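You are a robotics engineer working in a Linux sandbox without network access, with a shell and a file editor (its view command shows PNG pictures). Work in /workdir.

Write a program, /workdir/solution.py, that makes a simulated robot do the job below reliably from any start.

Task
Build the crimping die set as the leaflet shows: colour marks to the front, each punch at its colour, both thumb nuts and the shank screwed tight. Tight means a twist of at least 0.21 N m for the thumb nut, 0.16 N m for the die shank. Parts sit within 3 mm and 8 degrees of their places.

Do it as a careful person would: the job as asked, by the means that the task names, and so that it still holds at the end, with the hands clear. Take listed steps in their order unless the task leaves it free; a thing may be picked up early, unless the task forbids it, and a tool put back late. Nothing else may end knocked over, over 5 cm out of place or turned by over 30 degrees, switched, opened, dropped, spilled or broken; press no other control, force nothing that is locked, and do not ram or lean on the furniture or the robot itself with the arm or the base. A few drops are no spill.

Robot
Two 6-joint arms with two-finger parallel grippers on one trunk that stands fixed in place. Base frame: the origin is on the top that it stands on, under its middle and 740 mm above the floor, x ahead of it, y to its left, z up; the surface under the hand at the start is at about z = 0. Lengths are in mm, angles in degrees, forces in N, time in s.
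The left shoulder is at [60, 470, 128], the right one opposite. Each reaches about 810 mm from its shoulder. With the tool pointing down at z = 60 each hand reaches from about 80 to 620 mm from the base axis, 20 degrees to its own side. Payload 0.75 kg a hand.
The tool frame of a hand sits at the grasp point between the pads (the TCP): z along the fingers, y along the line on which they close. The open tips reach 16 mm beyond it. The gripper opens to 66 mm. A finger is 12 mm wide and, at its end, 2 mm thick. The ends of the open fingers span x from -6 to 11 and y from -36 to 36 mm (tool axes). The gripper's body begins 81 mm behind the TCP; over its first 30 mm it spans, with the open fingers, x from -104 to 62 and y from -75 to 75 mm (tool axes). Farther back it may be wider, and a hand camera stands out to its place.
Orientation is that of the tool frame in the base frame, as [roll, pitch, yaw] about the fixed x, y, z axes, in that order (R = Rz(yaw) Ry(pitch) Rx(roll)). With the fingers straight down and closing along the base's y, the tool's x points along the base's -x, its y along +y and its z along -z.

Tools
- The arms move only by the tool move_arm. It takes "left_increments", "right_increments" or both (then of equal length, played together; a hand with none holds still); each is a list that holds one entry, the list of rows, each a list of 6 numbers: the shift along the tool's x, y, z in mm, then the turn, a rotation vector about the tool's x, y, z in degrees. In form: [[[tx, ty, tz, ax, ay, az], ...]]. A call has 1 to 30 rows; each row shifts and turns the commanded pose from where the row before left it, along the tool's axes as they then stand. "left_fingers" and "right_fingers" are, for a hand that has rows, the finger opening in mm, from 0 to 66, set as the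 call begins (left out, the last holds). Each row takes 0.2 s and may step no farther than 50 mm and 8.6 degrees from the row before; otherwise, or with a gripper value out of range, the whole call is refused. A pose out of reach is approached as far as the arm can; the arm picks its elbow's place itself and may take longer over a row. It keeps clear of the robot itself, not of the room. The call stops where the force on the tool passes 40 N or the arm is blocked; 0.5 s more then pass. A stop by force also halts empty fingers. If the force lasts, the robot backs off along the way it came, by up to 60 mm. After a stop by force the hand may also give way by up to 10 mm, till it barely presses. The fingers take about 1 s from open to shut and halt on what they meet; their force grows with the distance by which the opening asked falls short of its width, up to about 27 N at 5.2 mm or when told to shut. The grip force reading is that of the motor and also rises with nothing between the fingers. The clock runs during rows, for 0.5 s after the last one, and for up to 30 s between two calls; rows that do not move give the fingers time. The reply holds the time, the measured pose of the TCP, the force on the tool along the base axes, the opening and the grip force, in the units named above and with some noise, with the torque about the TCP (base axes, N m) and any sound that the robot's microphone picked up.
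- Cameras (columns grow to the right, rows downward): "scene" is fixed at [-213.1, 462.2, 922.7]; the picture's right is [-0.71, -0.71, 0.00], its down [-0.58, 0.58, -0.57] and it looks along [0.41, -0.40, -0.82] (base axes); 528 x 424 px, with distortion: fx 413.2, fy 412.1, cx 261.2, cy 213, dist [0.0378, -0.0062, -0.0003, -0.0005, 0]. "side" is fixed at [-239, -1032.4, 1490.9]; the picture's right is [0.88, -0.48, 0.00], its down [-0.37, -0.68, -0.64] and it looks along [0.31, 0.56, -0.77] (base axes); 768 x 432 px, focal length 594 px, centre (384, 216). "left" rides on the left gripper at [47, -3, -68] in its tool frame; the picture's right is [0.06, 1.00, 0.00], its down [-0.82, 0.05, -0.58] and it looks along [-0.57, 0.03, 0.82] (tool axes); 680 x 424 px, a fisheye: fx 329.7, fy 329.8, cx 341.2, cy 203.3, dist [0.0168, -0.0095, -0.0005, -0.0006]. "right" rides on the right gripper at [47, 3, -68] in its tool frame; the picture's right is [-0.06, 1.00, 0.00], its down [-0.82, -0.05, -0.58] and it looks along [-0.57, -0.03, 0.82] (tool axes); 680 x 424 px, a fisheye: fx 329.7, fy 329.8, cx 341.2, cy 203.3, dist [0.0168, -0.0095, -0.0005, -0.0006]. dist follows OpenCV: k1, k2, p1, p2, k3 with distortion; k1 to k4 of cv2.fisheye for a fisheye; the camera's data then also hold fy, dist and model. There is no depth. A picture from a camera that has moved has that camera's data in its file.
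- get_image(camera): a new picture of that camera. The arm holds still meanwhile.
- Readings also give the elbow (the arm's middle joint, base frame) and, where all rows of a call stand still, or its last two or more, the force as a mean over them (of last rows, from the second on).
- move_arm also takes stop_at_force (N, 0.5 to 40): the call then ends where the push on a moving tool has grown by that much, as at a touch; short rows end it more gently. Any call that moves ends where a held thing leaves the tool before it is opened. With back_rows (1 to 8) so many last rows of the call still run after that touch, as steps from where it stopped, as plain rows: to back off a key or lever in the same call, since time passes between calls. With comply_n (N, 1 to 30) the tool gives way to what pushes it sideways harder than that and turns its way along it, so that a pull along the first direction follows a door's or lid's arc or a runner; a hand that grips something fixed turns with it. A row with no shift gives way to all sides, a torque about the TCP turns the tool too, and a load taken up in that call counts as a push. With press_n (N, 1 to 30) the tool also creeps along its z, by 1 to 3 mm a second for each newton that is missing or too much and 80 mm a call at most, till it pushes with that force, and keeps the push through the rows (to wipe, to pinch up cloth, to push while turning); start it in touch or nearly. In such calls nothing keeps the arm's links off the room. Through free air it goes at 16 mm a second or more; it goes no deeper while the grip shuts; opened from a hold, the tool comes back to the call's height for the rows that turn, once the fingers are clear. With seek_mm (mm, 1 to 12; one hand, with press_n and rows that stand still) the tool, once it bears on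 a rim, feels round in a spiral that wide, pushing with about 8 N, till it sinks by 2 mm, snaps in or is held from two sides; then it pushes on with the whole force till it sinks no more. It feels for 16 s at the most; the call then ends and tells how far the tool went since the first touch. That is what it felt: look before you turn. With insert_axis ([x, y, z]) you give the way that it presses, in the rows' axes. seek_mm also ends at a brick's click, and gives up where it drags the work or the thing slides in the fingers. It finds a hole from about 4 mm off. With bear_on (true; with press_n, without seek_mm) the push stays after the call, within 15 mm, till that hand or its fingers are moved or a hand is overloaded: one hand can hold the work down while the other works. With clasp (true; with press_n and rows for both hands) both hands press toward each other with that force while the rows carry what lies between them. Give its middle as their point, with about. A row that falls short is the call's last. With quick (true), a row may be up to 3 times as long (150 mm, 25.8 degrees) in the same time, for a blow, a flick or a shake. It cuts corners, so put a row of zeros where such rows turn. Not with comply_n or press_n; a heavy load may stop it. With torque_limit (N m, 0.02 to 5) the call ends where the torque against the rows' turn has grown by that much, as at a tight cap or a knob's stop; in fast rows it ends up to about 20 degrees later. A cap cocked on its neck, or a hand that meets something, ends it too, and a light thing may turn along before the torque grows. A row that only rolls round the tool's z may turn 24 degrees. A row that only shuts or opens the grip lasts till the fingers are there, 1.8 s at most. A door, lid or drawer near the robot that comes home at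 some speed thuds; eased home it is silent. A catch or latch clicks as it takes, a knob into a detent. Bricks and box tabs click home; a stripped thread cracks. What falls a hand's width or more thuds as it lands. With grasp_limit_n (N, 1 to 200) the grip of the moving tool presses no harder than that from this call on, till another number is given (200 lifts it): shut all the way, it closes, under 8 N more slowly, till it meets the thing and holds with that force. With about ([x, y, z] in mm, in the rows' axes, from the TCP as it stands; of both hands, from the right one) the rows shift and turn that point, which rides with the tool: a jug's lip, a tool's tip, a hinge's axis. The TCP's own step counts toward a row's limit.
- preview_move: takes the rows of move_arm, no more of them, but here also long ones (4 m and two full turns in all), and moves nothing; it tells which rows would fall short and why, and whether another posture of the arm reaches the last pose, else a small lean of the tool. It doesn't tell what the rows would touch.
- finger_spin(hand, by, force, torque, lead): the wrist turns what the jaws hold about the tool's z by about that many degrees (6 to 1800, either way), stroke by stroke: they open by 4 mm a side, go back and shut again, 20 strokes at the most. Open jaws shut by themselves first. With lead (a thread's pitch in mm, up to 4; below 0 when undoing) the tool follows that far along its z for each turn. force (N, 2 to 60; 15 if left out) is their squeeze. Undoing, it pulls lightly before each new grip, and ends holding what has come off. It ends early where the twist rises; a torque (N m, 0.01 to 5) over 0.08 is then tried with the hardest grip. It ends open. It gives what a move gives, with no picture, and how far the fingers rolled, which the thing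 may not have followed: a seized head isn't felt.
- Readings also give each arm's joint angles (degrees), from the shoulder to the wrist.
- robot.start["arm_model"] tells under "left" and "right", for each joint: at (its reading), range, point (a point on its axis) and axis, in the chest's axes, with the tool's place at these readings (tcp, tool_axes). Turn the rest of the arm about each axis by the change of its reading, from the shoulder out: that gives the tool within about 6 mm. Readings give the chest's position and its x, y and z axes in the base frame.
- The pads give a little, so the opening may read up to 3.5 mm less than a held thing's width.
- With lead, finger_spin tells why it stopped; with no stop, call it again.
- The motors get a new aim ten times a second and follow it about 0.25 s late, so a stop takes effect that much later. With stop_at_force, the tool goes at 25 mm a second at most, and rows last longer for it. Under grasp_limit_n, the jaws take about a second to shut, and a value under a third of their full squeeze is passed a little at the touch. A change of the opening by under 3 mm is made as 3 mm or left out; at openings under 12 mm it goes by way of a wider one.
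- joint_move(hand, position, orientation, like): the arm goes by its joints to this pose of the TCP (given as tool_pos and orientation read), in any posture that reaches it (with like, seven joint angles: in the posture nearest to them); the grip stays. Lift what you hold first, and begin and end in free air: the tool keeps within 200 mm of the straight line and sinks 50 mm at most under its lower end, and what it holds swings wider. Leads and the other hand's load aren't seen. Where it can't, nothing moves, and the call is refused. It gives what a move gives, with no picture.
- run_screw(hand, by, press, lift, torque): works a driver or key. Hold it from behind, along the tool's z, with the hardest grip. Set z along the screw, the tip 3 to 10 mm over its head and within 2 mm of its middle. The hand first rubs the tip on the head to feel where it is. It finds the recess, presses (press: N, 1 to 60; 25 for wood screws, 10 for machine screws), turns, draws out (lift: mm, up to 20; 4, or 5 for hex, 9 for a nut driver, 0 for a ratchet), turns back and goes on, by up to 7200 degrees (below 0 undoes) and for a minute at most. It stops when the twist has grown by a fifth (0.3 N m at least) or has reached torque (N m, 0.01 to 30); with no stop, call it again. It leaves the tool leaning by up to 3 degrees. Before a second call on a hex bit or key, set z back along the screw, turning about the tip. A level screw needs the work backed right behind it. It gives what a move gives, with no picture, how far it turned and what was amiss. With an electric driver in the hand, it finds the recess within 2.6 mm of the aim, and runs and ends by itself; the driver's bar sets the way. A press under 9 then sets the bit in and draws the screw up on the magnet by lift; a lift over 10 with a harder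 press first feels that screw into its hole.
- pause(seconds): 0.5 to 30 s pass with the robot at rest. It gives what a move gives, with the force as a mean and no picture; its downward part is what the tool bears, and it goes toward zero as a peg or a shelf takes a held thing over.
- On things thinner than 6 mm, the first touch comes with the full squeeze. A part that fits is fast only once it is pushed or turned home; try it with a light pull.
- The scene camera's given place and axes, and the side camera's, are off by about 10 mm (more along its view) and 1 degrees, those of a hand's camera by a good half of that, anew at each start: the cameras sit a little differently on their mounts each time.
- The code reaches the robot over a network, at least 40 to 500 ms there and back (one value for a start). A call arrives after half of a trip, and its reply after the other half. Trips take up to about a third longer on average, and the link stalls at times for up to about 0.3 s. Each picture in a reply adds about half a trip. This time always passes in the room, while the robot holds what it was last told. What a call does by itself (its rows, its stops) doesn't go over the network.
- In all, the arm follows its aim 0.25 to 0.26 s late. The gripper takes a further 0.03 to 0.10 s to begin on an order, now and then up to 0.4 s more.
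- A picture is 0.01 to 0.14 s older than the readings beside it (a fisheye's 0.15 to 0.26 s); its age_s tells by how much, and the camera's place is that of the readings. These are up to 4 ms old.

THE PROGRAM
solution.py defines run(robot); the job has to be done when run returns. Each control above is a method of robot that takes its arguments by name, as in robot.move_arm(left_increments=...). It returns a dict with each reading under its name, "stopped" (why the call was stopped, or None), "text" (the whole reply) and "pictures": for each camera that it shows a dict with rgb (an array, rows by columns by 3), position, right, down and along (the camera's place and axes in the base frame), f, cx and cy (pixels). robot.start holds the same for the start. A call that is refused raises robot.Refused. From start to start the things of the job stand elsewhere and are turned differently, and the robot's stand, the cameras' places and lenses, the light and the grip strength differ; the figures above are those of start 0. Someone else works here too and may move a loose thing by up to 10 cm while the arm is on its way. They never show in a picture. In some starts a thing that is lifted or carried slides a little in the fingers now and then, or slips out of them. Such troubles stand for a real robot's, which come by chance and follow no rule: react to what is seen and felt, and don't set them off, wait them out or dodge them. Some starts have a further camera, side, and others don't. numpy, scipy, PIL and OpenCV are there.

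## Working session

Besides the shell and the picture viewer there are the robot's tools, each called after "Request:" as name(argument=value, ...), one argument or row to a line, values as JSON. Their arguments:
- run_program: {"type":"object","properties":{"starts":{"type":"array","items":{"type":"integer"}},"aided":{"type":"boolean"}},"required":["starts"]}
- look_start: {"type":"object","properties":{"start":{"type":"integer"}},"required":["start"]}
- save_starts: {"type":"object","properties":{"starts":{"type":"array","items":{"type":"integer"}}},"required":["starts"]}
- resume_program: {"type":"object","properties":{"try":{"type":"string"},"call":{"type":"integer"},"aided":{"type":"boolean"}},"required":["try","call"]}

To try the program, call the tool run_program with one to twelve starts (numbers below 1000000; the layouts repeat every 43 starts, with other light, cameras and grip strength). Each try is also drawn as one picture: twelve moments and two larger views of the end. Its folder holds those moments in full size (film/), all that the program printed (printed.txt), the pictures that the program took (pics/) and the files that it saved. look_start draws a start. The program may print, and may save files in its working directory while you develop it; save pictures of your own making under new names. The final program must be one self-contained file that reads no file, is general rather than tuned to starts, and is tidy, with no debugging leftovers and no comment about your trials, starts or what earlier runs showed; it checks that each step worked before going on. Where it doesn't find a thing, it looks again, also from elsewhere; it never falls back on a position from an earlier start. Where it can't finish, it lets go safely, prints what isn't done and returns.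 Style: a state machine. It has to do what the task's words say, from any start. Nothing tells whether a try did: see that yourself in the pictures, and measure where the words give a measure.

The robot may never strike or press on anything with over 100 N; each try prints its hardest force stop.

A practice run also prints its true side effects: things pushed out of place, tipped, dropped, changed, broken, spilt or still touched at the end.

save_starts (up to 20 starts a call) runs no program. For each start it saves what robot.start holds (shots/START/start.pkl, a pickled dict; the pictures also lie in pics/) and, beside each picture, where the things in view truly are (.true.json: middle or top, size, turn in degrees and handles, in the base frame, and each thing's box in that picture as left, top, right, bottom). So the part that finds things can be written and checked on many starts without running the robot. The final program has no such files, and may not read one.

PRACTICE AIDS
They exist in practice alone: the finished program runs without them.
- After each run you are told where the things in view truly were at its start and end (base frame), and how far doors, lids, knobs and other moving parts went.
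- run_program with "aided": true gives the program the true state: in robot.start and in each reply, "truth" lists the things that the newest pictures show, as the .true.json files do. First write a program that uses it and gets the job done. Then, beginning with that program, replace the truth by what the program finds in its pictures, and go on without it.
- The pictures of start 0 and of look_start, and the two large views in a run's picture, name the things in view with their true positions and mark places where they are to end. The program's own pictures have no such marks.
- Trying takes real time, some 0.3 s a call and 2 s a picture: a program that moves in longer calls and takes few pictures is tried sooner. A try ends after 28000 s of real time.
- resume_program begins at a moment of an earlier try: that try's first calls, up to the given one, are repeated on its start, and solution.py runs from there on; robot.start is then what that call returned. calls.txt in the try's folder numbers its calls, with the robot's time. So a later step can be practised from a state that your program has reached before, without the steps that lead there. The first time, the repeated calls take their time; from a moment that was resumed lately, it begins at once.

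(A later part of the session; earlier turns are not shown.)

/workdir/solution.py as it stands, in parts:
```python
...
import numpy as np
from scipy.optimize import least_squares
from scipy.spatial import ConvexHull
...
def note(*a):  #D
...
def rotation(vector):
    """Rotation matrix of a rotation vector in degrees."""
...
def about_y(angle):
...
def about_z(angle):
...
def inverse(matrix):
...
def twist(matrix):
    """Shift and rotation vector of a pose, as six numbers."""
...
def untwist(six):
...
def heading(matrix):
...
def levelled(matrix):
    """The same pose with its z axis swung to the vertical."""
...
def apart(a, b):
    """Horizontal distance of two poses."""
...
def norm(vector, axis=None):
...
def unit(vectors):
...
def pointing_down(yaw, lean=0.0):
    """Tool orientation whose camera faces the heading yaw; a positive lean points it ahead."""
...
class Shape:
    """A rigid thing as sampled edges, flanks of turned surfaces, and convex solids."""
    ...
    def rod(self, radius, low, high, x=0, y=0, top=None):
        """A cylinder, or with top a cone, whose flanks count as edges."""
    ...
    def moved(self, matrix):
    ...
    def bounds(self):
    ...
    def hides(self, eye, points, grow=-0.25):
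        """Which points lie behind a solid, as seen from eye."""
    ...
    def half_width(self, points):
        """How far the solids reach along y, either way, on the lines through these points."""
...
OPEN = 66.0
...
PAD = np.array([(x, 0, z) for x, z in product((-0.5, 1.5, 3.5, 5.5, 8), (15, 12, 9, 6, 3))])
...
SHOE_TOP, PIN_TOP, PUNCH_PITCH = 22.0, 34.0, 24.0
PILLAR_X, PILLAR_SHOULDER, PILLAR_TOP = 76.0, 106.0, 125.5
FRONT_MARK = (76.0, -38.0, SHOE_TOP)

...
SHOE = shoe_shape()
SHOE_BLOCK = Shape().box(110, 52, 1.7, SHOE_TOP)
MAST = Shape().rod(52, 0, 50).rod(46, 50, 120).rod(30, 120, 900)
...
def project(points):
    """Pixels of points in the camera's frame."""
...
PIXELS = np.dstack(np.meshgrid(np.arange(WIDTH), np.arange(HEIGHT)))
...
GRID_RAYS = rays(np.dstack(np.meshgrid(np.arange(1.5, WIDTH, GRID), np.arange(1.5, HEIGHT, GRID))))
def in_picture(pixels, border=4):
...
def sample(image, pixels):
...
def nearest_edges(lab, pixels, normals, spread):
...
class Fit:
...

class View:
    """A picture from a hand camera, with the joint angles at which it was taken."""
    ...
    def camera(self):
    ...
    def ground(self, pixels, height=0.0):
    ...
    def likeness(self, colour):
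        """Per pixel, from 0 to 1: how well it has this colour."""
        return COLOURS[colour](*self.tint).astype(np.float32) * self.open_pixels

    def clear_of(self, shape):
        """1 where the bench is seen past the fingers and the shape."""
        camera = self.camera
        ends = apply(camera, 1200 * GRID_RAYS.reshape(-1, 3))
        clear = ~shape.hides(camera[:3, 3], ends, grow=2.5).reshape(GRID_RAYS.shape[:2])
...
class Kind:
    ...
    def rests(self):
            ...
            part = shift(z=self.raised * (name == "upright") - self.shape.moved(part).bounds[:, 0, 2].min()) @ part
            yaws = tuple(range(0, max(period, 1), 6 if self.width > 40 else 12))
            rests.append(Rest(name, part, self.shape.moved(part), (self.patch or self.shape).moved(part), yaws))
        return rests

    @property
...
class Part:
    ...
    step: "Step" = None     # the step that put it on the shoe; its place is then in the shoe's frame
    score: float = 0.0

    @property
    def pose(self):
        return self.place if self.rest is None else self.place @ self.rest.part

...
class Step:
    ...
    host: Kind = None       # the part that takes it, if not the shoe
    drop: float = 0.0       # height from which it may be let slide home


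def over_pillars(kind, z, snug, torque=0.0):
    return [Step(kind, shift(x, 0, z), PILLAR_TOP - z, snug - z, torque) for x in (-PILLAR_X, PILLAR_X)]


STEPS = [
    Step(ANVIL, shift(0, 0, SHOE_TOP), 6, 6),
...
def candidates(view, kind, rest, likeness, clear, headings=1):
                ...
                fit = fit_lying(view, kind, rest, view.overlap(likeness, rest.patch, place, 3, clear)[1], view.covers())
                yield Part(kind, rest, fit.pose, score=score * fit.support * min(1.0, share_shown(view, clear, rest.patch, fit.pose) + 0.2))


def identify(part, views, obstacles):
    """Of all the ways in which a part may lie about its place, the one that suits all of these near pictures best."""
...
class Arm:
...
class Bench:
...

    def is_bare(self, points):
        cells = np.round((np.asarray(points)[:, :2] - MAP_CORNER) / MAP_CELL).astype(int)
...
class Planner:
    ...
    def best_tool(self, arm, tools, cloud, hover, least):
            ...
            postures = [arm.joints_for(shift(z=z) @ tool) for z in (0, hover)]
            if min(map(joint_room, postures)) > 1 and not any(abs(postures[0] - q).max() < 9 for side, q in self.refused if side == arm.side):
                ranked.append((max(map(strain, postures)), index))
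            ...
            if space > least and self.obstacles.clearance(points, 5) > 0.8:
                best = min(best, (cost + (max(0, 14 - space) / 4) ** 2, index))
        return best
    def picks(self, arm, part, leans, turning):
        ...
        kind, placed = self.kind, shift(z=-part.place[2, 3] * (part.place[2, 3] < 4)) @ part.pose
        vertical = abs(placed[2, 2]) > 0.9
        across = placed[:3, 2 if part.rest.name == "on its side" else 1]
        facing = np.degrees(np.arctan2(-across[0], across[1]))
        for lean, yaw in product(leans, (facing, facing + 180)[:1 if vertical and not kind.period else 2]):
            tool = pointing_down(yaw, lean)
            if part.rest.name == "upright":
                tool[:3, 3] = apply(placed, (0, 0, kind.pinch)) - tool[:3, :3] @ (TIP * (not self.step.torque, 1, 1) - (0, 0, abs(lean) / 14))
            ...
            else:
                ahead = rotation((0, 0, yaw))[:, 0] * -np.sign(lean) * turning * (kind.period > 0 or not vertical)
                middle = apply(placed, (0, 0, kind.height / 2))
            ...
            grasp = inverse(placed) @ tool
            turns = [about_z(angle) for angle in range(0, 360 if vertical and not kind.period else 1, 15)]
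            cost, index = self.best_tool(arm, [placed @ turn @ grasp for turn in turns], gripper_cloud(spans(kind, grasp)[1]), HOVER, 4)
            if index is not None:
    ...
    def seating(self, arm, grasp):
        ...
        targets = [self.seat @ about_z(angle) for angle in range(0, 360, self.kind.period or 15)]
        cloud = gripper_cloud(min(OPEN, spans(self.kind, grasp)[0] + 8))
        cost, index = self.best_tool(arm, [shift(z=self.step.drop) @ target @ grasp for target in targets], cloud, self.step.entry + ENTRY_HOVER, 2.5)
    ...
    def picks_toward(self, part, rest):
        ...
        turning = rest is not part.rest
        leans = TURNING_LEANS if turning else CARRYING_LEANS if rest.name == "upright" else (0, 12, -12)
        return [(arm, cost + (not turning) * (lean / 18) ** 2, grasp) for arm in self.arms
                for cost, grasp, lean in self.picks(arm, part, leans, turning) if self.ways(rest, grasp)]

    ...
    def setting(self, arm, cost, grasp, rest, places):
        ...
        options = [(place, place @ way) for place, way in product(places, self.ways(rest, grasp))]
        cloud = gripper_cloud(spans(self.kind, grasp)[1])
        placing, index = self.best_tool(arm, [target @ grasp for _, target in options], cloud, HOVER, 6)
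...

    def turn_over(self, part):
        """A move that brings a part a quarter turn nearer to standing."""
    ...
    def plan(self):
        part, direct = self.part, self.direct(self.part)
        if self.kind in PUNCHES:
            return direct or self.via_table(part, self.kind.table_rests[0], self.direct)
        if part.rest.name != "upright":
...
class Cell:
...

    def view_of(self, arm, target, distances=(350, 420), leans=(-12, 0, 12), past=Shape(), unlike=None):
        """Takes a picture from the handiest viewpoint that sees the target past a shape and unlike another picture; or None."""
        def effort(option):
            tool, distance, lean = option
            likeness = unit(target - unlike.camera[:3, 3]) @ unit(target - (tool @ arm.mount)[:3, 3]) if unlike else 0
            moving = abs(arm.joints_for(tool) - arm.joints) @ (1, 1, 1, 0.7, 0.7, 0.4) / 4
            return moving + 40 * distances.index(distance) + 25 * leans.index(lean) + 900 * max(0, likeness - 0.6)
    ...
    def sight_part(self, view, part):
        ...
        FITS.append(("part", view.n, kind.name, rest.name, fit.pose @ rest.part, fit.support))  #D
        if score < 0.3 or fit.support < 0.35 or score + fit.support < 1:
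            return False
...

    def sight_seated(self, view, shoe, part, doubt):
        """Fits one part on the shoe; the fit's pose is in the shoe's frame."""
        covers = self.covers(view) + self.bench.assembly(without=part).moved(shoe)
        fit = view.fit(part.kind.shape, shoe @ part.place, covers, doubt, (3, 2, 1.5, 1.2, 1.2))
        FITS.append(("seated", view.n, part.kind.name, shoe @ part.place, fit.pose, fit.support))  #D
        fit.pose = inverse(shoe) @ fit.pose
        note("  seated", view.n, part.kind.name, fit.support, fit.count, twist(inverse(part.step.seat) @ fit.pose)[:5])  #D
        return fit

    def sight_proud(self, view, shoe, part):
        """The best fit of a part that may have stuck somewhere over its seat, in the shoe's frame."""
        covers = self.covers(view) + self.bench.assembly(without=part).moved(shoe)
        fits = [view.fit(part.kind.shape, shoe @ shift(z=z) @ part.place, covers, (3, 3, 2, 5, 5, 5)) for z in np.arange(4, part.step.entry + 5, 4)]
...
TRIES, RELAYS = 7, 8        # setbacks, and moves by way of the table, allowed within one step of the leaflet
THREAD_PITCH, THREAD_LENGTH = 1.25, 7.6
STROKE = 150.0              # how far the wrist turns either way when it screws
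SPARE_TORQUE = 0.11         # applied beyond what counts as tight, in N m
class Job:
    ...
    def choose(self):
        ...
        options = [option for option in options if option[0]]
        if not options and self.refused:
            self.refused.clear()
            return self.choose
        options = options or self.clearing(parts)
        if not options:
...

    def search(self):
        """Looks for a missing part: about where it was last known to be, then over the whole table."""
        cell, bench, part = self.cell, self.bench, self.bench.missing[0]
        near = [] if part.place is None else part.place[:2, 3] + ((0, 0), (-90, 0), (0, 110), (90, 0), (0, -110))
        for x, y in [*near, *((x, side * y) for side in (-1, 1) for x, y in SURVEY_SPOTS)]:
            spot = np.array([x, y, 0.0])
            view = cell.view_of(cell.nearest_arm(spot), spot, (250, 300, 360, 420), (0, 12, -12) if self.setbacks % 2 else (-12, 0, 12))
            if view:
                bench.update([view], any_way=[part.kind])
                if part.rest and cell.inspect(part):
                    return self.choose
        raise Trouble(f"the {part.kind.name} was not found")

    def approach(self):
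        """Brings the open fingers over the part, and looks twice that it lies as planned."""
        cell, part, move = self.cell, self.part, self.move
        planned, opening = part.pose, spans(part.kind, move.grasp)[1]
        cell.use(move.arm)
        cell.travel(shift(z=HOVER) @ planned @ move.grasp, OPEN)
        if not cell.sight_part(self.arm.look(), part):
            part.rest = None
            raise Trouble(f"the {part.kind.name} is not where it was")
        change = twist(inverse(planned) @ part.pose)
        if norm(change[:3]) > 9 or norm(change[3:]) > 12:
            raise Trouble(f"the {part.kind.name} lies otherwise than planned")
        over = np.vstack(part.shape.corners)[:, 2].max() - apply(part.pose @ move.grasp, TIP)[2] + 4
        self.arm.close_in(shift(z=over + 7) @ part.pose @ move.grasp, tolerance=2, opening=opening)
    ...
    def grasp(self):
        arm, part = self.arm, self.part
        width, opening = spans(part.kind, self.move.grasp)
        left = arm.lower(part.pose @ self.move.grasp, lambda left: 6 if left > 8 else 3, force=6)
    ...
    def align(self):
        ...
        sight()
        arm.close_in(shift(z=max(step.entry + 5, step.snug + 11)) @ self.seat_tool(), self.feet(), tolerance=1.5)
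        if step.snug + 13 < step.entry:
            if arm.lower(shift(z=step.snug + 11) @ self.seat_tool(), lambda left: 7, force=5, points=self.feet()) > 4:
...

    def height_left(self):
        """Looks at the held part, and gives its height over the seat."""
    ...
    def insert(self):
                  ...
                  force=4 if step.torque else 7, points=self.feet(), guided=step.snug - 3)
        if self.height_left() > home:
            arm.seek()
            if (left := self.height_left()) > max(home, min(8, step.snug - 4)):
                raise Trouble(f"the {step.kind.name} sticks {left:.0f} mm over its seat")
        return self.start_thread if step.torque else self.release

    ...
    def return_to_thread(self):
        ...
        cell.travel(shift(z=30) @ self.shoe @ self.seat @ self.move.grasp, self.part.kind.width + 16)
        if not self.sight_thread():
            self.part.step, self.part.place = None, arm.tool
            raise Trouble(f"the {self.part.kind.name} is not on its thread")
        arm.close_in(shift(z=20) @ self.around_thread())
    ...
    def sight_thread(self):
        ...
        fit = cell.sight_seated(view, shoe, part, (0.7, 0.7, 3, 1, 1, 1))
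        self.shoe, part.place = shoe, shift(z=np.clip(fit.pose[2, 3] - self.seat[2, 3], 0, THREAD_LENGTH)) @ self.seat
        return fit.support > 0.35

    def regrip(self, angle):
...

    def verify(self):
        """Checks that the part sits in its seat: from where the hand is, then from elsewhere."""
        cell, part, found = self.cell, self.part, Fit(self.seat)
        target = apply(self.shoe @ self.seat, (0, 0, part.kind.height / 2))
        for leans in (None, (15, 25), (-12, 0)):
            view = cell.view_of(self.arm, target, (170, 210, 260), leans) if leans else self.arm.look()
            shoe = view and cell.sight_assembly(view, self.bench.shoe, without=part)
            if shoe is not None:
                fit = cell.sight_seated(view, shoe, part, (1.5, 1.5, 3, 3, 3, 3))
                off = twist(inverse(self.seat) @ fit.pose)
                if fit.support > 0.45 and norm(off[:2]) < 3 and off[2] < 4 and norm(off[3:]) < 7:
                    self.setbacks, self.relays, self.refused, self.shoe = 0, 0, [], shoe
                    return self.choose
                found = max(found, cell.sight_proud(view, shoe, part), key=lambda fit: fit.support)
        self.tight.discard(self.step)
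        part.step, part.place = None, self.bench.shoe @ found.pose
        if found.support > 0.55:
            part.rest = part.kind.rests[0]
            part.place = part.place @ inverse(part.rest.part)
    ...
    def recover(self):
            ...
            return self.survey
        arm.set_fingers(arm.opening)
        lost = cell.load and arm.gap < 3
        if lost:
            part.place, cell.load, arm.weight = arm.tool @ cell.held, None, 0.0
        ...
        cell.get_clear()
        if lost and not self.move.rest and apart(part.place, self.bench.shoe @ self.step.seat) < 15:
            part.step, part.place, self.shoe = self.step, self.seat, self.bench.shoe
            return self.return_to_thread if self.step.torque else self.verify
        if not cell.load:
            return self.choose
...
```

```bash
cd /workdir && cat > tmp/t11.py <<'EOF'
import sys; sys.path.insert(0,'tmp')
from ov import *
job=snap('034_start7',1101);a=job.arm;m=job.move;T=job.part.pose@m.grasp
np.set_printoptions(precision=2)
for z in (55,30,0):
    t=shift(z=z)@T;pts=apply(t,gripper_cloud(44));print(z,a.joints_for(t),'wrist',t[:3,3]-HAND*t[:3,2]-SHOULDER['right'],'clr',ARM_BASES.clearance(pts,99),t[:3,2],t[:3,0])
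job=snap('034_start7',1104);print(job.arm.joints,job.arm.tool[:3,3],ARM_BASES.clearance(apply(job.arm.tool,gripper_cloud(44)),99))
# smallest clearances and largest q3 that were reached without complaint
import collections
best=[]
for d in glob.glob('runs/03[34]*'):
    V,M,F=pickle.load(open(d+'/log.pkl','rb'))
    for m in M[::3]:
        t=forward(m[0],m[4]);w=t[:3,3]-HAND*t[:3,2]-SHOULDER[m[0]]
        best.append((ARM_BASES.clearance(apply(t,gripper_cloud(44)),99),m[4][2],np.hypot(*w[:2]),w[2]))
b=np.array(best);print(b[b[:,0].argsort()[:400:40]]);print(b[(-b[:,1]).argsort()[:200:20]])
EOF
python tmp/t11.py; grep -h "STOPPED.*reach\|STOPPED.*body" runs/*/notes.txt | cut -c30-170 | sort | uniq -c | sort -rn | head
```

```text
55 [ 41.59 -15.82 148.06 -35.14  72.98 -45.11] wrist [145.92 130.73 104.16] clr 24.37415645938092 [ 0.13 -0.6  -0.79] [ 0.17 -0.77  0.62]
30 [ 41.59 -10.82 150.18 -36.68  67.15 -40.74] wrist [145.92 130.73  79.16] clr 24.37415645938092 [ 0.13 -0.6  -0.79] [ 0.17 -0.77  0.62]
0 [ 41.59  -3.79 152.03 -39.44  60.05 -34.71] wrist [145.92 130.73  49.16] clr 18.990921310599077 [ 0.13 -0.6  -0.79] [ 0.17 -0.77  0.62]
[ 41.25 -12.98 149.47 -36.4   69.6  -42.69] [ 232.57 -461.52   60.4 ] 24.564032198508777
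[[ 16.51 147.81 177.4  137.74]
 [ 30.45 149.49 164.59 140.41]
 [ 60.04 144.53 197.14 137.98]
 [ 69.11 146.12 204.4  111.64]
 [ 92.31 138.41 239.02 125.42]
 [ 99.   109.49 383.47 102.17]
 [ 99.    52.79 538.33 176.99]
 [ 99.    57.41 523.77 191.2 ]
 [ 99.    56.14 516.19 217.54]
 [ 99.    76.75 440.46 256.72]]
[[ 19.28 152.94 155.58 124.41]
 [ 17.09 149.83 178.24 119.58]
 [ 27.48 148.39 197.83 100.18]
 [ 31.67 146.07 180.6  147.4 ]
 [ 61.73 143.83 214.25 116.74]
 [ 82.61 142.37 222.4  116.45]
 [ 67.77 140.57 214.46 146.41]
 [ 90.26 137.7  235.89 138.02]
 [ 99.   135.49 243.62 145.33]
 [ 99.   133.13 278.74  95.46]]
      3 "right hand out of reach, approached as far as the arm can: row 2 (row 2: the arm would meet the robot's body; short by 7.0 mm and 0.0 degree
      3 "right hand out of reach, approached as far as the arm can: row 2 (row 2: the arm would meet the robot's body; short by 6.0 mm and 0.0 degree
      1 left hand out of reach, approached as far as the arm can: row 1 (row 1: joint 6 at its end (1 is at the shoulder); short by 4.0 mm and 4.0 de
```

```bash
cd /workdir && cp -r src tmp/src_034 && cat > tmp/e.py <<'EOF'
from ed import *
# ---- multi-view fit
method('3','fit','''
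    def edge_errors(self, shape, place, covers, spread):
        """Per visible edge sample: the picture's edge's offset and strength, and how a change of pose moves the sample."""
        points, tangents = self.visible(shape, place, covers)
        if not len(points):
            return np.zeros((0, 8))
        pixels, normals = self.image_edges(place, points, tangents)
        relative = inverse(self.camera) @ place
        nudged = np.array([apply(relative @ untwist(nudge), points) for nudge in np.eye(6) * 1e-3])
        return np.column_stack([*nearest_edges(self.lab, pixels, normals, spread), ((project(nudged) - pixels) * normals).sum(2).T / 1e-3])

    def fit(self, shape, place, covers, doubt, spreads=(4, 3, 2, 1.5, 1.2, 1.2), start=None):
        return fit_edges([(self, covers)], shape, place, doubt, spreads, start)
''')
sub('3','''class View:''','''def fit_edges(sights, shape, place, doubt, spreads, start=None):
    """Fits a shape's edges to pictures, each with what covers it. doubt is the error expected of place, in its own axes."""
    prior = np.diag(1 / np.square(doubt, dtype=float))
    guess = place if start is None else start
    for spread in spreads:
        errors = np.vstack([view.edge_errors(shape, guess, covers, spread) for view, covers in sights])
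        if len(errors) < 8:
            return Fit(place)
        offset, strength, jacobian = errors[:, 0], errors[:, 1], errors[:, 2:]
        strayed, step = twist(inverse(place) @ guess), np.zeros(6)
        for _ in range(4):
            weight = 2 * strength / (1 + ((offset - jacobian @ step) / (0.4 * spread)) ** 2) ** 2
            information = jacobian.T @ (jacobian * weight[:, None])
            step = np.linalg.solve(information + prior, jacobian.T @ (weight * offset) - prior @ strayed)
        guess = guess @ untwist(step)
    support = ((abs(offset - jacobian @ step) < 0.8) & (strength > 0.2)).mean()
    return Fit(guess, support, len(errors), information)


class View:''')
sub('3b','''        return COLOURS[colour](*self.tint).astype(np.float32) * self.open_pixels
''','''        glare = (self.rgb[..., :2].min(2) > 244) & (self.rgb[..., 2] < 243) & (colour in ("brass", "yellow"))
        return np.maximum(COLOURS[colour](*self.tint), glare).astype(np.float32) * self.open_pixels
''')
sub('3b','''    def clear_of(self, shape):
        """1 where the bench is seen past the fingers and the shape."""''','''    def clear_of(self, shape, depth=1200):
        """1 where the bench is seen past the fingers, and past the shape as far as it is nearer than depth."""''')
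sub('3b','1200 * GRID_RAYS','depth * GRID_RAYS')
sub('4b','yield Part(kind, rest, fit.pose, score','yield Part(kind, rest, levelled(fit.pose), score')
method('4b','identify','''
class Inspection:
    """Near pictures of a part's surroundings from several sides, to tell just how the part lies."""

    def __init__(self, kind, views, known, lookalikes):
        self.kind, self.views, self.known = kind, views, known
        self.clears = [view.clear_of(lookalikes) for view in views]
        self.likenesses = [view.likeness(kind.colour) * clear for view, clear in zip(views, self.clears)]
        self.sights = [(view, view.covers() + known) for view in views]

    def clears_at(self, point):
        return [clear * view.clear_of(self.known, norm(point - view.camera[:3, 3]) - 20) for view, clear in zip(self.views, self.clears)]

    def score(self, part, clears):
        """How well the edges and the colour of a supposed part agree with all the pictures."""
        scores, weights = [], []
        for (view, covers), likeness, clear in zip(self.sights, self.likenesses, clears):
            colour, place = view.overlap(likeness * clear, part.rest.patch, part.place, 6, clear)
            fits = [view.fit(part.rest.shape, start, covers, (2, 2, 1.5, 1, 1, 3), (3, 2, 1.5, 1.2)) for start in (part.place, place)]
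            scores.append(np.sqrt(max(colour, 0.1)) * max(fit.support for fit in fits))
            weights.append(fits[0].count)
        return np.dot(scores, weights) / (sum(weights) + 20)

    def on_table(self, point):
        """The part in each of its usual ways to lie on the table, about this point."""
        clears = self.clears_at(point)
        for view, likeness, clear in zip(self.views, self.likenesses, clears):
            near = np.float32(likeness * clear * (norm(view.ground(PIXELS, 10) - point, 2) < 75))
            for rest in self.kind.rests:
                for part in candidates(view, self.kind, rest, near, clear, 6):
                    part.score = self.score(part, clears)
                    yield part

    def coloured_spots(self, point, reach):
        """Up to three spots in the room about the point that have the part's colour in all pictures that show them."""
        across = np.arange(-reach, reach + 1, 5.0)
        grid = np.stack(np.meshgrid(point[0] + across, point[1] + across, np.arange(4, 140, 5.0), indexing="ij"), -1)
        hits, shown = np.zeros((2, *grid.shape[:3]))
        for view, likeness, clear in zip(self.views, self.likenesses, self.clears):
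            pixels, hidden = view.pixels(grid), self.known.hides(view.camera[:3, 3], grid.reshape(-1, 3)).reshape(shown.shape)
            visible = in_picture(pixels) * sample(clear, pixels) * ~hidden
            hits, shown = hits + visible * sample(likeness, pixels), shown + visible
        density = gaussian_filter(ramp(hits / (shown + 0.6), 0.45, 0.7), 1.4)
        for _ in range(3):
            if density.max() > 0.04:
                spot = grid.reshape(-1, 3)[density.argmax()]
                near = norm(grid - spot, 3) < 26
                yield np.average(grid[near], axis=0, weights=density[near] ** 2)
                density[near] = 0

    def tumbled(self, point, reach):
        """The part turned any way, at the spots that have its colour, so that it rests on the table or on something."""
        kind = self.kind
        centred = shift(z=-kind.height / 2)
        shape, patch = kind.shape.moved(centred), (kind.patch or kind.shape).moved(centred)
        for spot in self.coloured_spots(point, reach):
            clears = self.clears_at(spot)
            colours = [(view, likeness * clear, clear) for view, likeness, clear in zip(self.views, self.likenesses, clears)]
            places = [shift(*spot) @ turn @ shift(*-patch.bounds.mean((0, 1))) for turn in all_turns(kind)]
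            places.sort(key=lambda place: -sum(view.overlap(likeness, patch, place, 8, clear)[0] for view, likeness, clear in colours))
            fits = [fit_edges(self.sights, shape, place, (6, 6, 6, 15, 15, 15), (8, 6, 4, 3, 2.5, 2, 2)) for place in places[:45]]
            for fit in sorted(fits, key=lambda fit: -fit.support * np.sqrt(fit.count))[:12]:
                surface = apply(fit.pose, np.vstack(shape.corners + [shape.edges[:, :3]]))
                if -4 < min(self.known.clearance(surface), surface[:, 2].min()) < 5:
                    part = lying_as(kind, fit.pose @ centred)
                    part.score = self.score(part, clears) - 0.05
                    yield part


def all_turns(kind):
    """Orientations spread over all the ways in which a part can be turned."""
    slants = np.degrees(np.arccos(np.linspace(1, 0 if kind.reversible else -1, 60)))
    return [about_z(137.5 * i) @ about_y(slant) @ about_z(spin) for i, slant in enumerate(slants) for spin in range(0, kind.period or 1, 30)]


def lying_as(kind, placed):
    """The part with this pose: upright if it nearly is, or else askew."""
    if kind.reversible and placed[2, 2] < 0:
        placed = placed @ shift(z=kind.height) @ about_y(180)
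    if placed[2, 2] > 0.985:
        middle = shift(z=kind.height / 2)
        return Part(kind, kind.rests[0], levelled(placed @ middle) @ inverse(kind.rests[0].part @ middle))
    place = shift(*apply(placed, (0, 0, kind.height / 2))[:2])
    return Part(kind, kind.rest("askew", inverse(place) @ placed), place)
''')
sub('1','from scipy.optimize','from scipy.ndimage import gaussian_filter\nfrom scipy.optimize')
sub('4','''            yaws = tuple(range(0, max(period, 1), 6 if self.width > 40 else 12))
            rests.append(Rest(name, part, self.shape.moved(part), (self.patch or self.shape).moved(part), yaws))
        return rests
''','''            rests.append(self.rest(name, part, period))
        return rests

    def rest(self, name, part, period=0):
        yaws = tuple(range(0, max(period, 1), 6 if self.width > 40 else 12))
        return Rest(name, part, self.shape.moved(part), (self.patch or self.shape).moved(part), yaws)
''')
sub('4','''    score: float = 0.0

    @property
    def pose''','''    score: float = 0.0
    leeway: float = 18.0    # how much wider than it the fingers open to take it

    @property
    def pose''')
sub('4','''    drop: float = 0.0       # height from which it may be let slide home
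''','''    drop: float = 0.0       # height from which it may be let slide home

    def holds(self, placed):
        """Whether a part with this pose in the shoe's frame is in this seat, or on its thread."""
        off = inverse(self.seat) @ placed
        facing = not self.kind.period or (heading(off) + 8) % self.kind.period < 16
        return facing and off[2, 2] > 0.99 and norm(off[:2, 3]) < 3.5 and -4 < off[2, 3] < 3.5 + THREAD_LENGTH * bool(self.torque)
''')
sub('9','THREAD_PITCH, THREAD_LENGTH = 1.25, 7.6\n','')
sub('2','FRONT_MARK = ','THREAD_PITCH, THREAD_LENGTH = 1.25, 7.6\nFRONT_MARK = ')
sub('2','''SHOE_BLOCK =''','''PILLARS = Shape().rod(7.8, SHOE_TOP, PILLAR_TOP, -PILLAR_X).rod(7.8, SHOE_TOP, PILLAR_TOP, PILLAR_X)
SHOE_BLOCK =''')
# ---- bench
sub('6','''    def is_bare(self''','''    def lookalikes(self, part):
        """The known things that have a colour of this part."""
        colours = set(part.kind.colour.split())
        others = [other for other in self.parts if other is not part and colours & set(other.kind.colour.split())]
        seated = sum((other.shape for other in others if other.step), PILLARS if "steel" in colours else Shape())
        return sum((other.shape for other in others if other.rest), seated.moved(self.shoe) + MAST + ARM_BASES + self.leaflet)

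    def is_bare(self''')
# ---- cell
sub('8','past=Shape(), unlike=None):','past=Shape(), unlike=()):')
sub('8','and unlike another picture; or None','and unlike other pictures; or None')
sub('8','''            likeness = unit(target - unlike.camera[:3, 3]) @ unit(target - (tool @ arm.mount)[:3, 3]) if unlike else 0
''','''            likeness = max((unit(target - view.camera[:3, 3]) @ unit(target - (tool @ arm.mount)[:3, 3]) for view in unlike), default=0)
''')
method('8','inspect','''
    def inspection(self, part, target, arms, distances, past=Shape()):
        views = []
        for arm in arms:
            view = self.view_of(arm, target, distances, (22, 10, 34, -5), past, views)
            views += [view] * bool(view)
        return Inspection(part.kind, views, self.bench.obstacles(part), self.bench.lookalikes(part))

    def inspect(self, part):
        """Looks at a part on the table from two sides to tell how it lies; tells whether it is there."""
        target = np.r_[part.place[:2, 3], 12]
        inspection = self.inspection(part, target, [self.nearest_arm(target)] * 2, (170, 210, 260, 320), self.bench.obstacles(part))
        options = list(inspection.on_table(target))
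        if len(inspection.views) > 1 and all(option.score < 0.5 for option in options):
            options += inspection.tumbled(target, 50)
        note("identify", part.kind.name, [v.n for v in inspection.views], [(o.rest.name, round(float(o.score), 2)) for o in sorted(options, key=lambda o: -o.score)[:14:2]])  #D
        return self.take_best(part, options, 0.3) if inspection.views else True

    def inspect_shoe(self, part):
        """Looks for a part on the shoe and against it, from all round; tells whether it is there."""
        target = self.bench.shoe[:3, 3] + (0, 0, 45)
        arms = sorted(self.arms, key=lambda arm: arm is not self.arm)
        inspection = self.inspection(part, target, [arm for arm in arms for _ in range(3 if arm is self.nearest_arm(target) else 2)], (240, 290, 340))
        options = list(inspection.tumbled(target, 150))
        note("on shoe", part.kind.name, [v.n for v in inspection.views], [(o.rest.name, round(float(o.score), 2), apply(inverse(self.bench.shoe) @ o.pose, (0, 0, o.kind.height / 2)), o.pose[:3, 2]) for o in sorted(options, key=lambda o: -o.score)[:3]])  #D
        return self.take_best(part, options, 0.33)

    @staticmethod
    def take_best(part, options, least):
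        best = max(options, key=lambda option: option.score, default=Part(part.kind))
        part.rest, part.place = (best.rest, best.place) if best.score > least else (None, part.place)
        return part.rest is not None
''')
method('8','sight_proud','')
sub('8','if score < 0.3 or fit.support < 0.35 or score + fit.support < 1:','if score < 0.15 or fit.support < 0.35 or score + 1.5 * fit.support < 1.15:')
method('8','sight_seated','''
    def sight_seated(self, view, shoe, part, doubt):
        """Fits one part on the shoe; the fit's pose is in the shoe's frame."""
        shape, place = part.kind.shape, shoe @ part.place
        covers = self.covers(view) + self.bench.assembly(without=part).moved(shoe)
        starts = place, view.slide(shape, place, covers, 10)
        fit = max((view.fit(shape, place, covers, doubt, (3, 2, 1.5, 1.2, 1.2), start) for start in starts), key=lambda fit: fit.support)
        FITS.append(("seated", view.n, part.kind.name, shoe @ part.place, fit.pose, fit.support))  #D
        fit.pose = inverse(shoe) @ fit.pose
        note("  seated", view.n, part.kind.name, fit.support, fit.count, twist(inverse(part.step.seat) @ fit.pose)[:5])  #D
        return fit
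''')
# ---- planner
method('7','spans','''
def spans(part, grasp):
    """The part's width between the pads, and the opening with which the fingers come down around it."""
    width = 2 * part.kind.shape.moved(inverse(grasp)).half_width(PAD)
    return width, min(OPEN, width + part.leeway)
''')
sub('7','gripper_cloud(spans(kind, grasp)[1]), HOVER, 4)','gripper_cloud(spans(self.part, grasp)[1]), HOVER, 4)')
sub('7','spans(self.kind, grasp)[0] + 8','spans(self.part, grasp)[0] + 8')
sub('7','gripper_cloud(spans(self.kind, grasp)[1])','gripper_cloud(spans(self.part, grasp)[1])')
sub('9','spans(part.kind, move.grasp)','spans(part, move.grasp)')
sub('9','spans(part.kind, self.move.grasp)','spans(part, self.move.grasp)')
sub('7','''        vertical = abs(placed[2, 2]) > 0.9
        across = placed[:3, 2 if part.rest.name == "on its side" else 1]
        facing = np.degrees(np.arctan2(-across[0], across[1]))
        for lean, yaw in product(leans, (facing, facing + 180)[:1 if vertical and not kind.period else 2]):
            tool = pointing_down(yaw, lean)
''','''        spinning = not kind.period and abs(placed[2, 2]) > 0.99
        across = placed[:3, 1] if kind.period or spinning else unit(np.cross(placed[:3, 2], (0, 0, 1)))
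        across = across if abs(across[2]) < 0.7 else placed[:3, 2]
        for lean, closing in product(leans, (across, -across)[:2 - spinning]):
            back, tool = unit(np.cross((0, 0, 1), closing)), np.eye(4)
            tool[:3, :3] = np.column_stack([back, closing, np.cross(back, closing)]) @ rotation((0, -lean, 0))
''')
sub('7','''ahead = rotation((0, 0, yaw))[:, 0] * -np.sign(lean) * turning * (kind.period > 0 or not vertical)''','''ahead = back * np.sign(lean) * (turning and not spinning and abs(lean) > 30)''')
sub('7','range(0, 360 if vertical and not kind.period else 1, 15)','range(0, 360 if spinning else 1, 15)')
sub('7','''        leans = TURNING_LEANS if turning else CARRYING_LEANS if rest.name == "upright" else (0, 12, -12)
        return [(arm, cost + (not turning) * (lean / 18) ** 2, grasp)''','''        leans = TURNING_LEANS if turning else CARRYING_LEANS if rest.name == "upright" else (0, 12, -12)
        leans = CARRYING_LEANS + TURNING_LEANS if part.rest.name == "askew" else leans
        return [(arm, cost + (not turning) * (lean / 18) ** 2, grasp)''')
sub('7','''            if min(map(joint_room, postures)) > 1 and not any(abs(postures[0] - q).max() < 9 for side, q in self.refused if side == arm.side):''',
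'''            refused = any(abs(postures - q).max(1).min() < 9 for side, q in self.refused if side == arm.side)
            if min(map(joint_room, postures)) > 1 and not refused:''')
sub('7','''                best = min(best, (cost + (max(0, 14 - space) / 4) ** 2, index))''','''                cramped = (max(0, 14 - space) / 4) ** 2 + ((60 - ARM_BASES.clearance(points, 60)) / 9) ** 2
                best = min(best, (cost + cramped, index))''')
method('7','turn_over','''
    def onward(self, later):
        """What follows once the part lies like this; None if it could not be taken from there."""
        if later.rest.name == "upright" or self.kind in PUNCHES:
            ready = self.direct(later)
        else:
            ready = self.next_rest(later) and self.picks_toward(later, self.next_rest(later)) and any_move(later)
        return ready or (self.picks_toward(later, later.rest) and any_move(later, 4))

    def turn_over(self, part):
        """A move that brings a part a quarter turn nearer to standing."""
        rest = self.next_rest(part)
        return rest and self.via_table(part, rest, self.onward)
''')
sub('7','''        if self.kind in PUNCHES:
            return direct or self.via''','''        if part.rest.name == "askew":
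            return next(filter(None, (self.via_table(part, rest, self.onward) for rest in self.kind.table_rests)), None)
        if self.kind in PUNCHES:
            return direct or self.via''')
# ---- job
sub('9','''        if not options and self.refused:
            self.refused.clear()
            return self.choose
''','''        if not options and (self.refused or any(part.leeway > TIGHT_LEEWAY for part in parts)):
            self.refused.clear()
            for part in parts:
                part.leeway = TIGHT_LEEWAY
            return self.choose
''')
sub('9','STROKE = ','TIGHT_LEEWAY = 10.0         # how much wider than a part the fingers open where there is little room\nSTROKE = ')
method('9','search','''
    def search(self):
        """Looks for a missing part: where it was last known to be, on the shoe, and then over the whole table."""
        part = self.bench.missing[0]
        spots = [] if part.place is None else list(part.place[:2, 3] + ((0, 0), (-90, 0), (0, 110), (90, 0), (0, -110)))
        by_shoe = bool(spots) and (abs(apply(inverse(self.bench.shoe), part.place[:3, 3]))[:2] < (150, 90)).all()
        spots.insert(1 if by_shoe else len(spots), None)
        for spot in spots + [(x, side * y) for side in (-1, 1) for x, y in SURVEY_SPOTS]:
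            if self.cell.inspect_shoe(part) if spot is None else self.cell.look_for(part, np.r_[spot, 0.0], self.setbacks % 2):
                return self.take_in(part)
        raise Trouble(f"the {part.kind.name} was not found")

    def take_in(self, part):
        """A part that was found may have fallen into a seat that is due."""
        placed = inverse(self.bench.shoe) @ part.pose
        for step in self.open_steps():
            if step.kind is part.kind is self.step.kind and step.holds(placed):
                self.part, self.step, self.seat = part, step, step.seat @ about_z(heading(placed))
                part.step, part.rest, part.place = step, None, shift(z=THREAD_LENGTH * bool(step.torque)) @ self.seat
                return self.choose if step.torque else self.next_step
        return self.choose

    def next_step(self):
        self.setbacks, self.relays, self.refused = 0, 0, []
        return self.choose
''')
sub('8','''    def inspection(self''','''    def look_for(self, part, spot, other_side):
        """Looks for a missing part on the table about a spot; tells whether it is there."""
        view = self.view_of(self.nearest_arm(spot), spot, (250, 300, 360, 420), (0, 12, -12) if other_side else (-12, 0, 12))
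        if view:
            self.bench.update([view], any_way=[part.kind])
        return part.rest is not None and self.inspect(part)

    def inspection(self''')
method('9','height_left','''
    def offsets(self):
        """Looks at the held part, and gives how far it is beside its seat and over it."""
        self.cell.sight_load(self.arm.look())
        note("  left", *self.arm.miss(self.seat_tool(), self.feet()))  #D
        return self.arm.miss(self.seat_tool(), self.feet())
''')
sub('9','''        if self.height_left() > home:
            arm.seek()
            if (left := self.height_left()) > max(home, min(8, step.snug - 4)):
                raise Trouble(f"the {step.kind.name} sticks {left:.0f} mm over its seat")
''','''        aside, left = self.offsets()
        if left > home and (aside < 0.8 or left < step.snug - 4 or self.setbacks):
            arm.seek()
            aside, left = self.offsets()
        if aside > 5 or left > max(home, min(8, step.snug - 4)):
            raise Trouble(f"the {step.kind.name} sticks {aside:.0f} mm beside its seat and {left:.0f} mm over it")
''')
sub('9','''        self.shoe, part.place = shoe, shift(z=np.clip(fit.pose[2, 3] - self.seat[2, 3], 0, THREAD_LENGTH)) @ self.seat
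        return fit.support > 0.35
''','''        if fit.support > 0.3:
            self.shoe, part.place = shoe, shift(z=np.clip(fit.pose[2, 3] - self.seat[2, 3], 0, THREAD_LENGTH)) @ self.seat
        return fit.support > 0.3
''')
sub('9','''            if not self.sight_thread():
                raise Trouble(f"the {part.kind.name} is not seen on its thread")
            self.regrip(-STROKE)''','''            self.sight_thread()
            self.regrip(-STROKE)''')
sub('9','''            if not self.sight_thread():
                raise Trouble(f"the {step.kind.name} is not seen on its thread")
            self.regrip(angle)''','''            self.sight_thread()
            self.regrip(angle)''')
method('9','verify','''
    def verify(self):
        """Checks that the part sits in its seat: from where the hand is, then from elsewhere."""
        cell, part = self.cell, self.part
        target = apply(self.shoe @ self.seat, (0, 0, part.kind.height / 2))
        for leans in (None, (15, 25), (-12, 0)):
            view = cell.view_of(self.arm, target, (170, 210, 260), leans) if leans else self.arm.look()
            shoe = view and cell.sight_assembly(view, self.bench.shoe, without=part)
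            if shoe is not None:
                fit = cell.sight_seated(view, shoe, part, (1.5, 1.5, 3, 3, 3, 3))
                off = twist(inverse(self.seat) @ fit.pose)
                if fit.support > 0.45 and norm(off[:2]) < 3 and off[2] < 4 and norm(off[3:]) < 7:
                    self.shoe = shoe
                    return self.next_step
        self.tight.discard(self.step)
        part.step, part.place = None, self.bench.shoe @ self.seat
        raise Trouble(f"the {part.kind.name} is not seen in its seat")
''')
sub('9','''        arm.set_fingers(arm.opening)
        lost = cell.load and arm.gap < 3
        if lost:''','''        if "out of reach" in arm.text:
            self.refused.append((arm.side, arm.joints))
        arm.set_fingers(arm.opening)
        if cell.load and arm.gap < 3:''')
sub('9','''        if lost and not self.move.rest and apart(part.place, self.bench.shoe @ self.step.seat) < 15:
            part.step, part.place, self.shoe = self.step, self.seat, self.bench.shoe
            return self.return_to_thread if self.step.torque else self.verify
''','')
# dev hook: let the part fall over the shoe once per part
sub('9','''        sight()
        arm.close_in(shift(z=max(step.entry + 5''','''        if DROP and not getattr(self.part, "dropped", 0) and step.kind not in (PUNCH_PLATE, TOP_PLATE) and STEPS.index(step) in DROP:  #D
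            self.part.dropped = 1; r = np.random.default_rng(int(arm.t * 10)); arm.nudge(shift(*r.normal(size=2) * r.choice([4, 25]), 8) @ arm.tool); arm.set_fingers(arm.gap + 12); arm.set_fingers(0); self.troubles = getattr(self, "troubles", 0) - 1; raise Trouble("DROP " + step.kind.name)  #D
        sight()
        arm.close_in(shift(z=max(step.entry + 5''')
EOF
cd tmp && python e.py && cd .. && sed -i "s/src+=f\"RESUME, STATE/src+=f\"DROP = [{opt.get('drop','')}]  #D\\\\n\"\nsrc+=f\"RESUME, STATE/" build.py && python build.py after=6 && tail -3 solution.py && timeout 500 python tmp/t10.py anvil bush punch shank post
```

```text
    job.run(getattr(job, STATE or name))  #D
DROP = []  #D
RESUME, STATE, STOP_AT, STOP_AFTER = None, None, 99, 6  #D
anvil on its side r-34>r-38>r-0[1s] l-38>l52>l-0[1s] l-38>l52>l-0[1s]
anvil on end r-38>r-0[0s] l52>l-0[0s] l52>l-0[0s]
anvil upside down r-34>r-38>r-0[1s] l-34>l52>l-0[1s] l-38>r52>l-0[1s]
stop post lying r-38>r10[2s] l-38>r10[2s] l-38>r10[2s]
guide bush lying r-12>l56>l-0[8s] l0>l56>l-0[12s] l56>l-0[1s]
guide bush upside down r-38>l12>l56>l-0[9s] l-38>l56>l-0[2s] l-38>l56>l-0[2s]
red punch lying r-34[0s] l-34[0s] l-34[0s]
shank lying r-38>r-0[1s] l-38>r-0[1s] l-38>r-0[1s]
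shank upside down r-38>r-0>r52>r-0[8s] l-38>l-38>r-0[2s] l-38>l-38>r-0[2s]
```

```bash
cd /workdir && python build.py after=14 drop=0,1,2,3,4,5,6,7,8,10,11,12,14,15,16 && tail -2 solution.py
```

```text
DROP = [0,1,2,3,4,5,6,7,8,10,11,12,14,15,16]  #D
RESUME, STATE, STOP_AT, STOP_AFTER = None, None, 99, 14  #D
```

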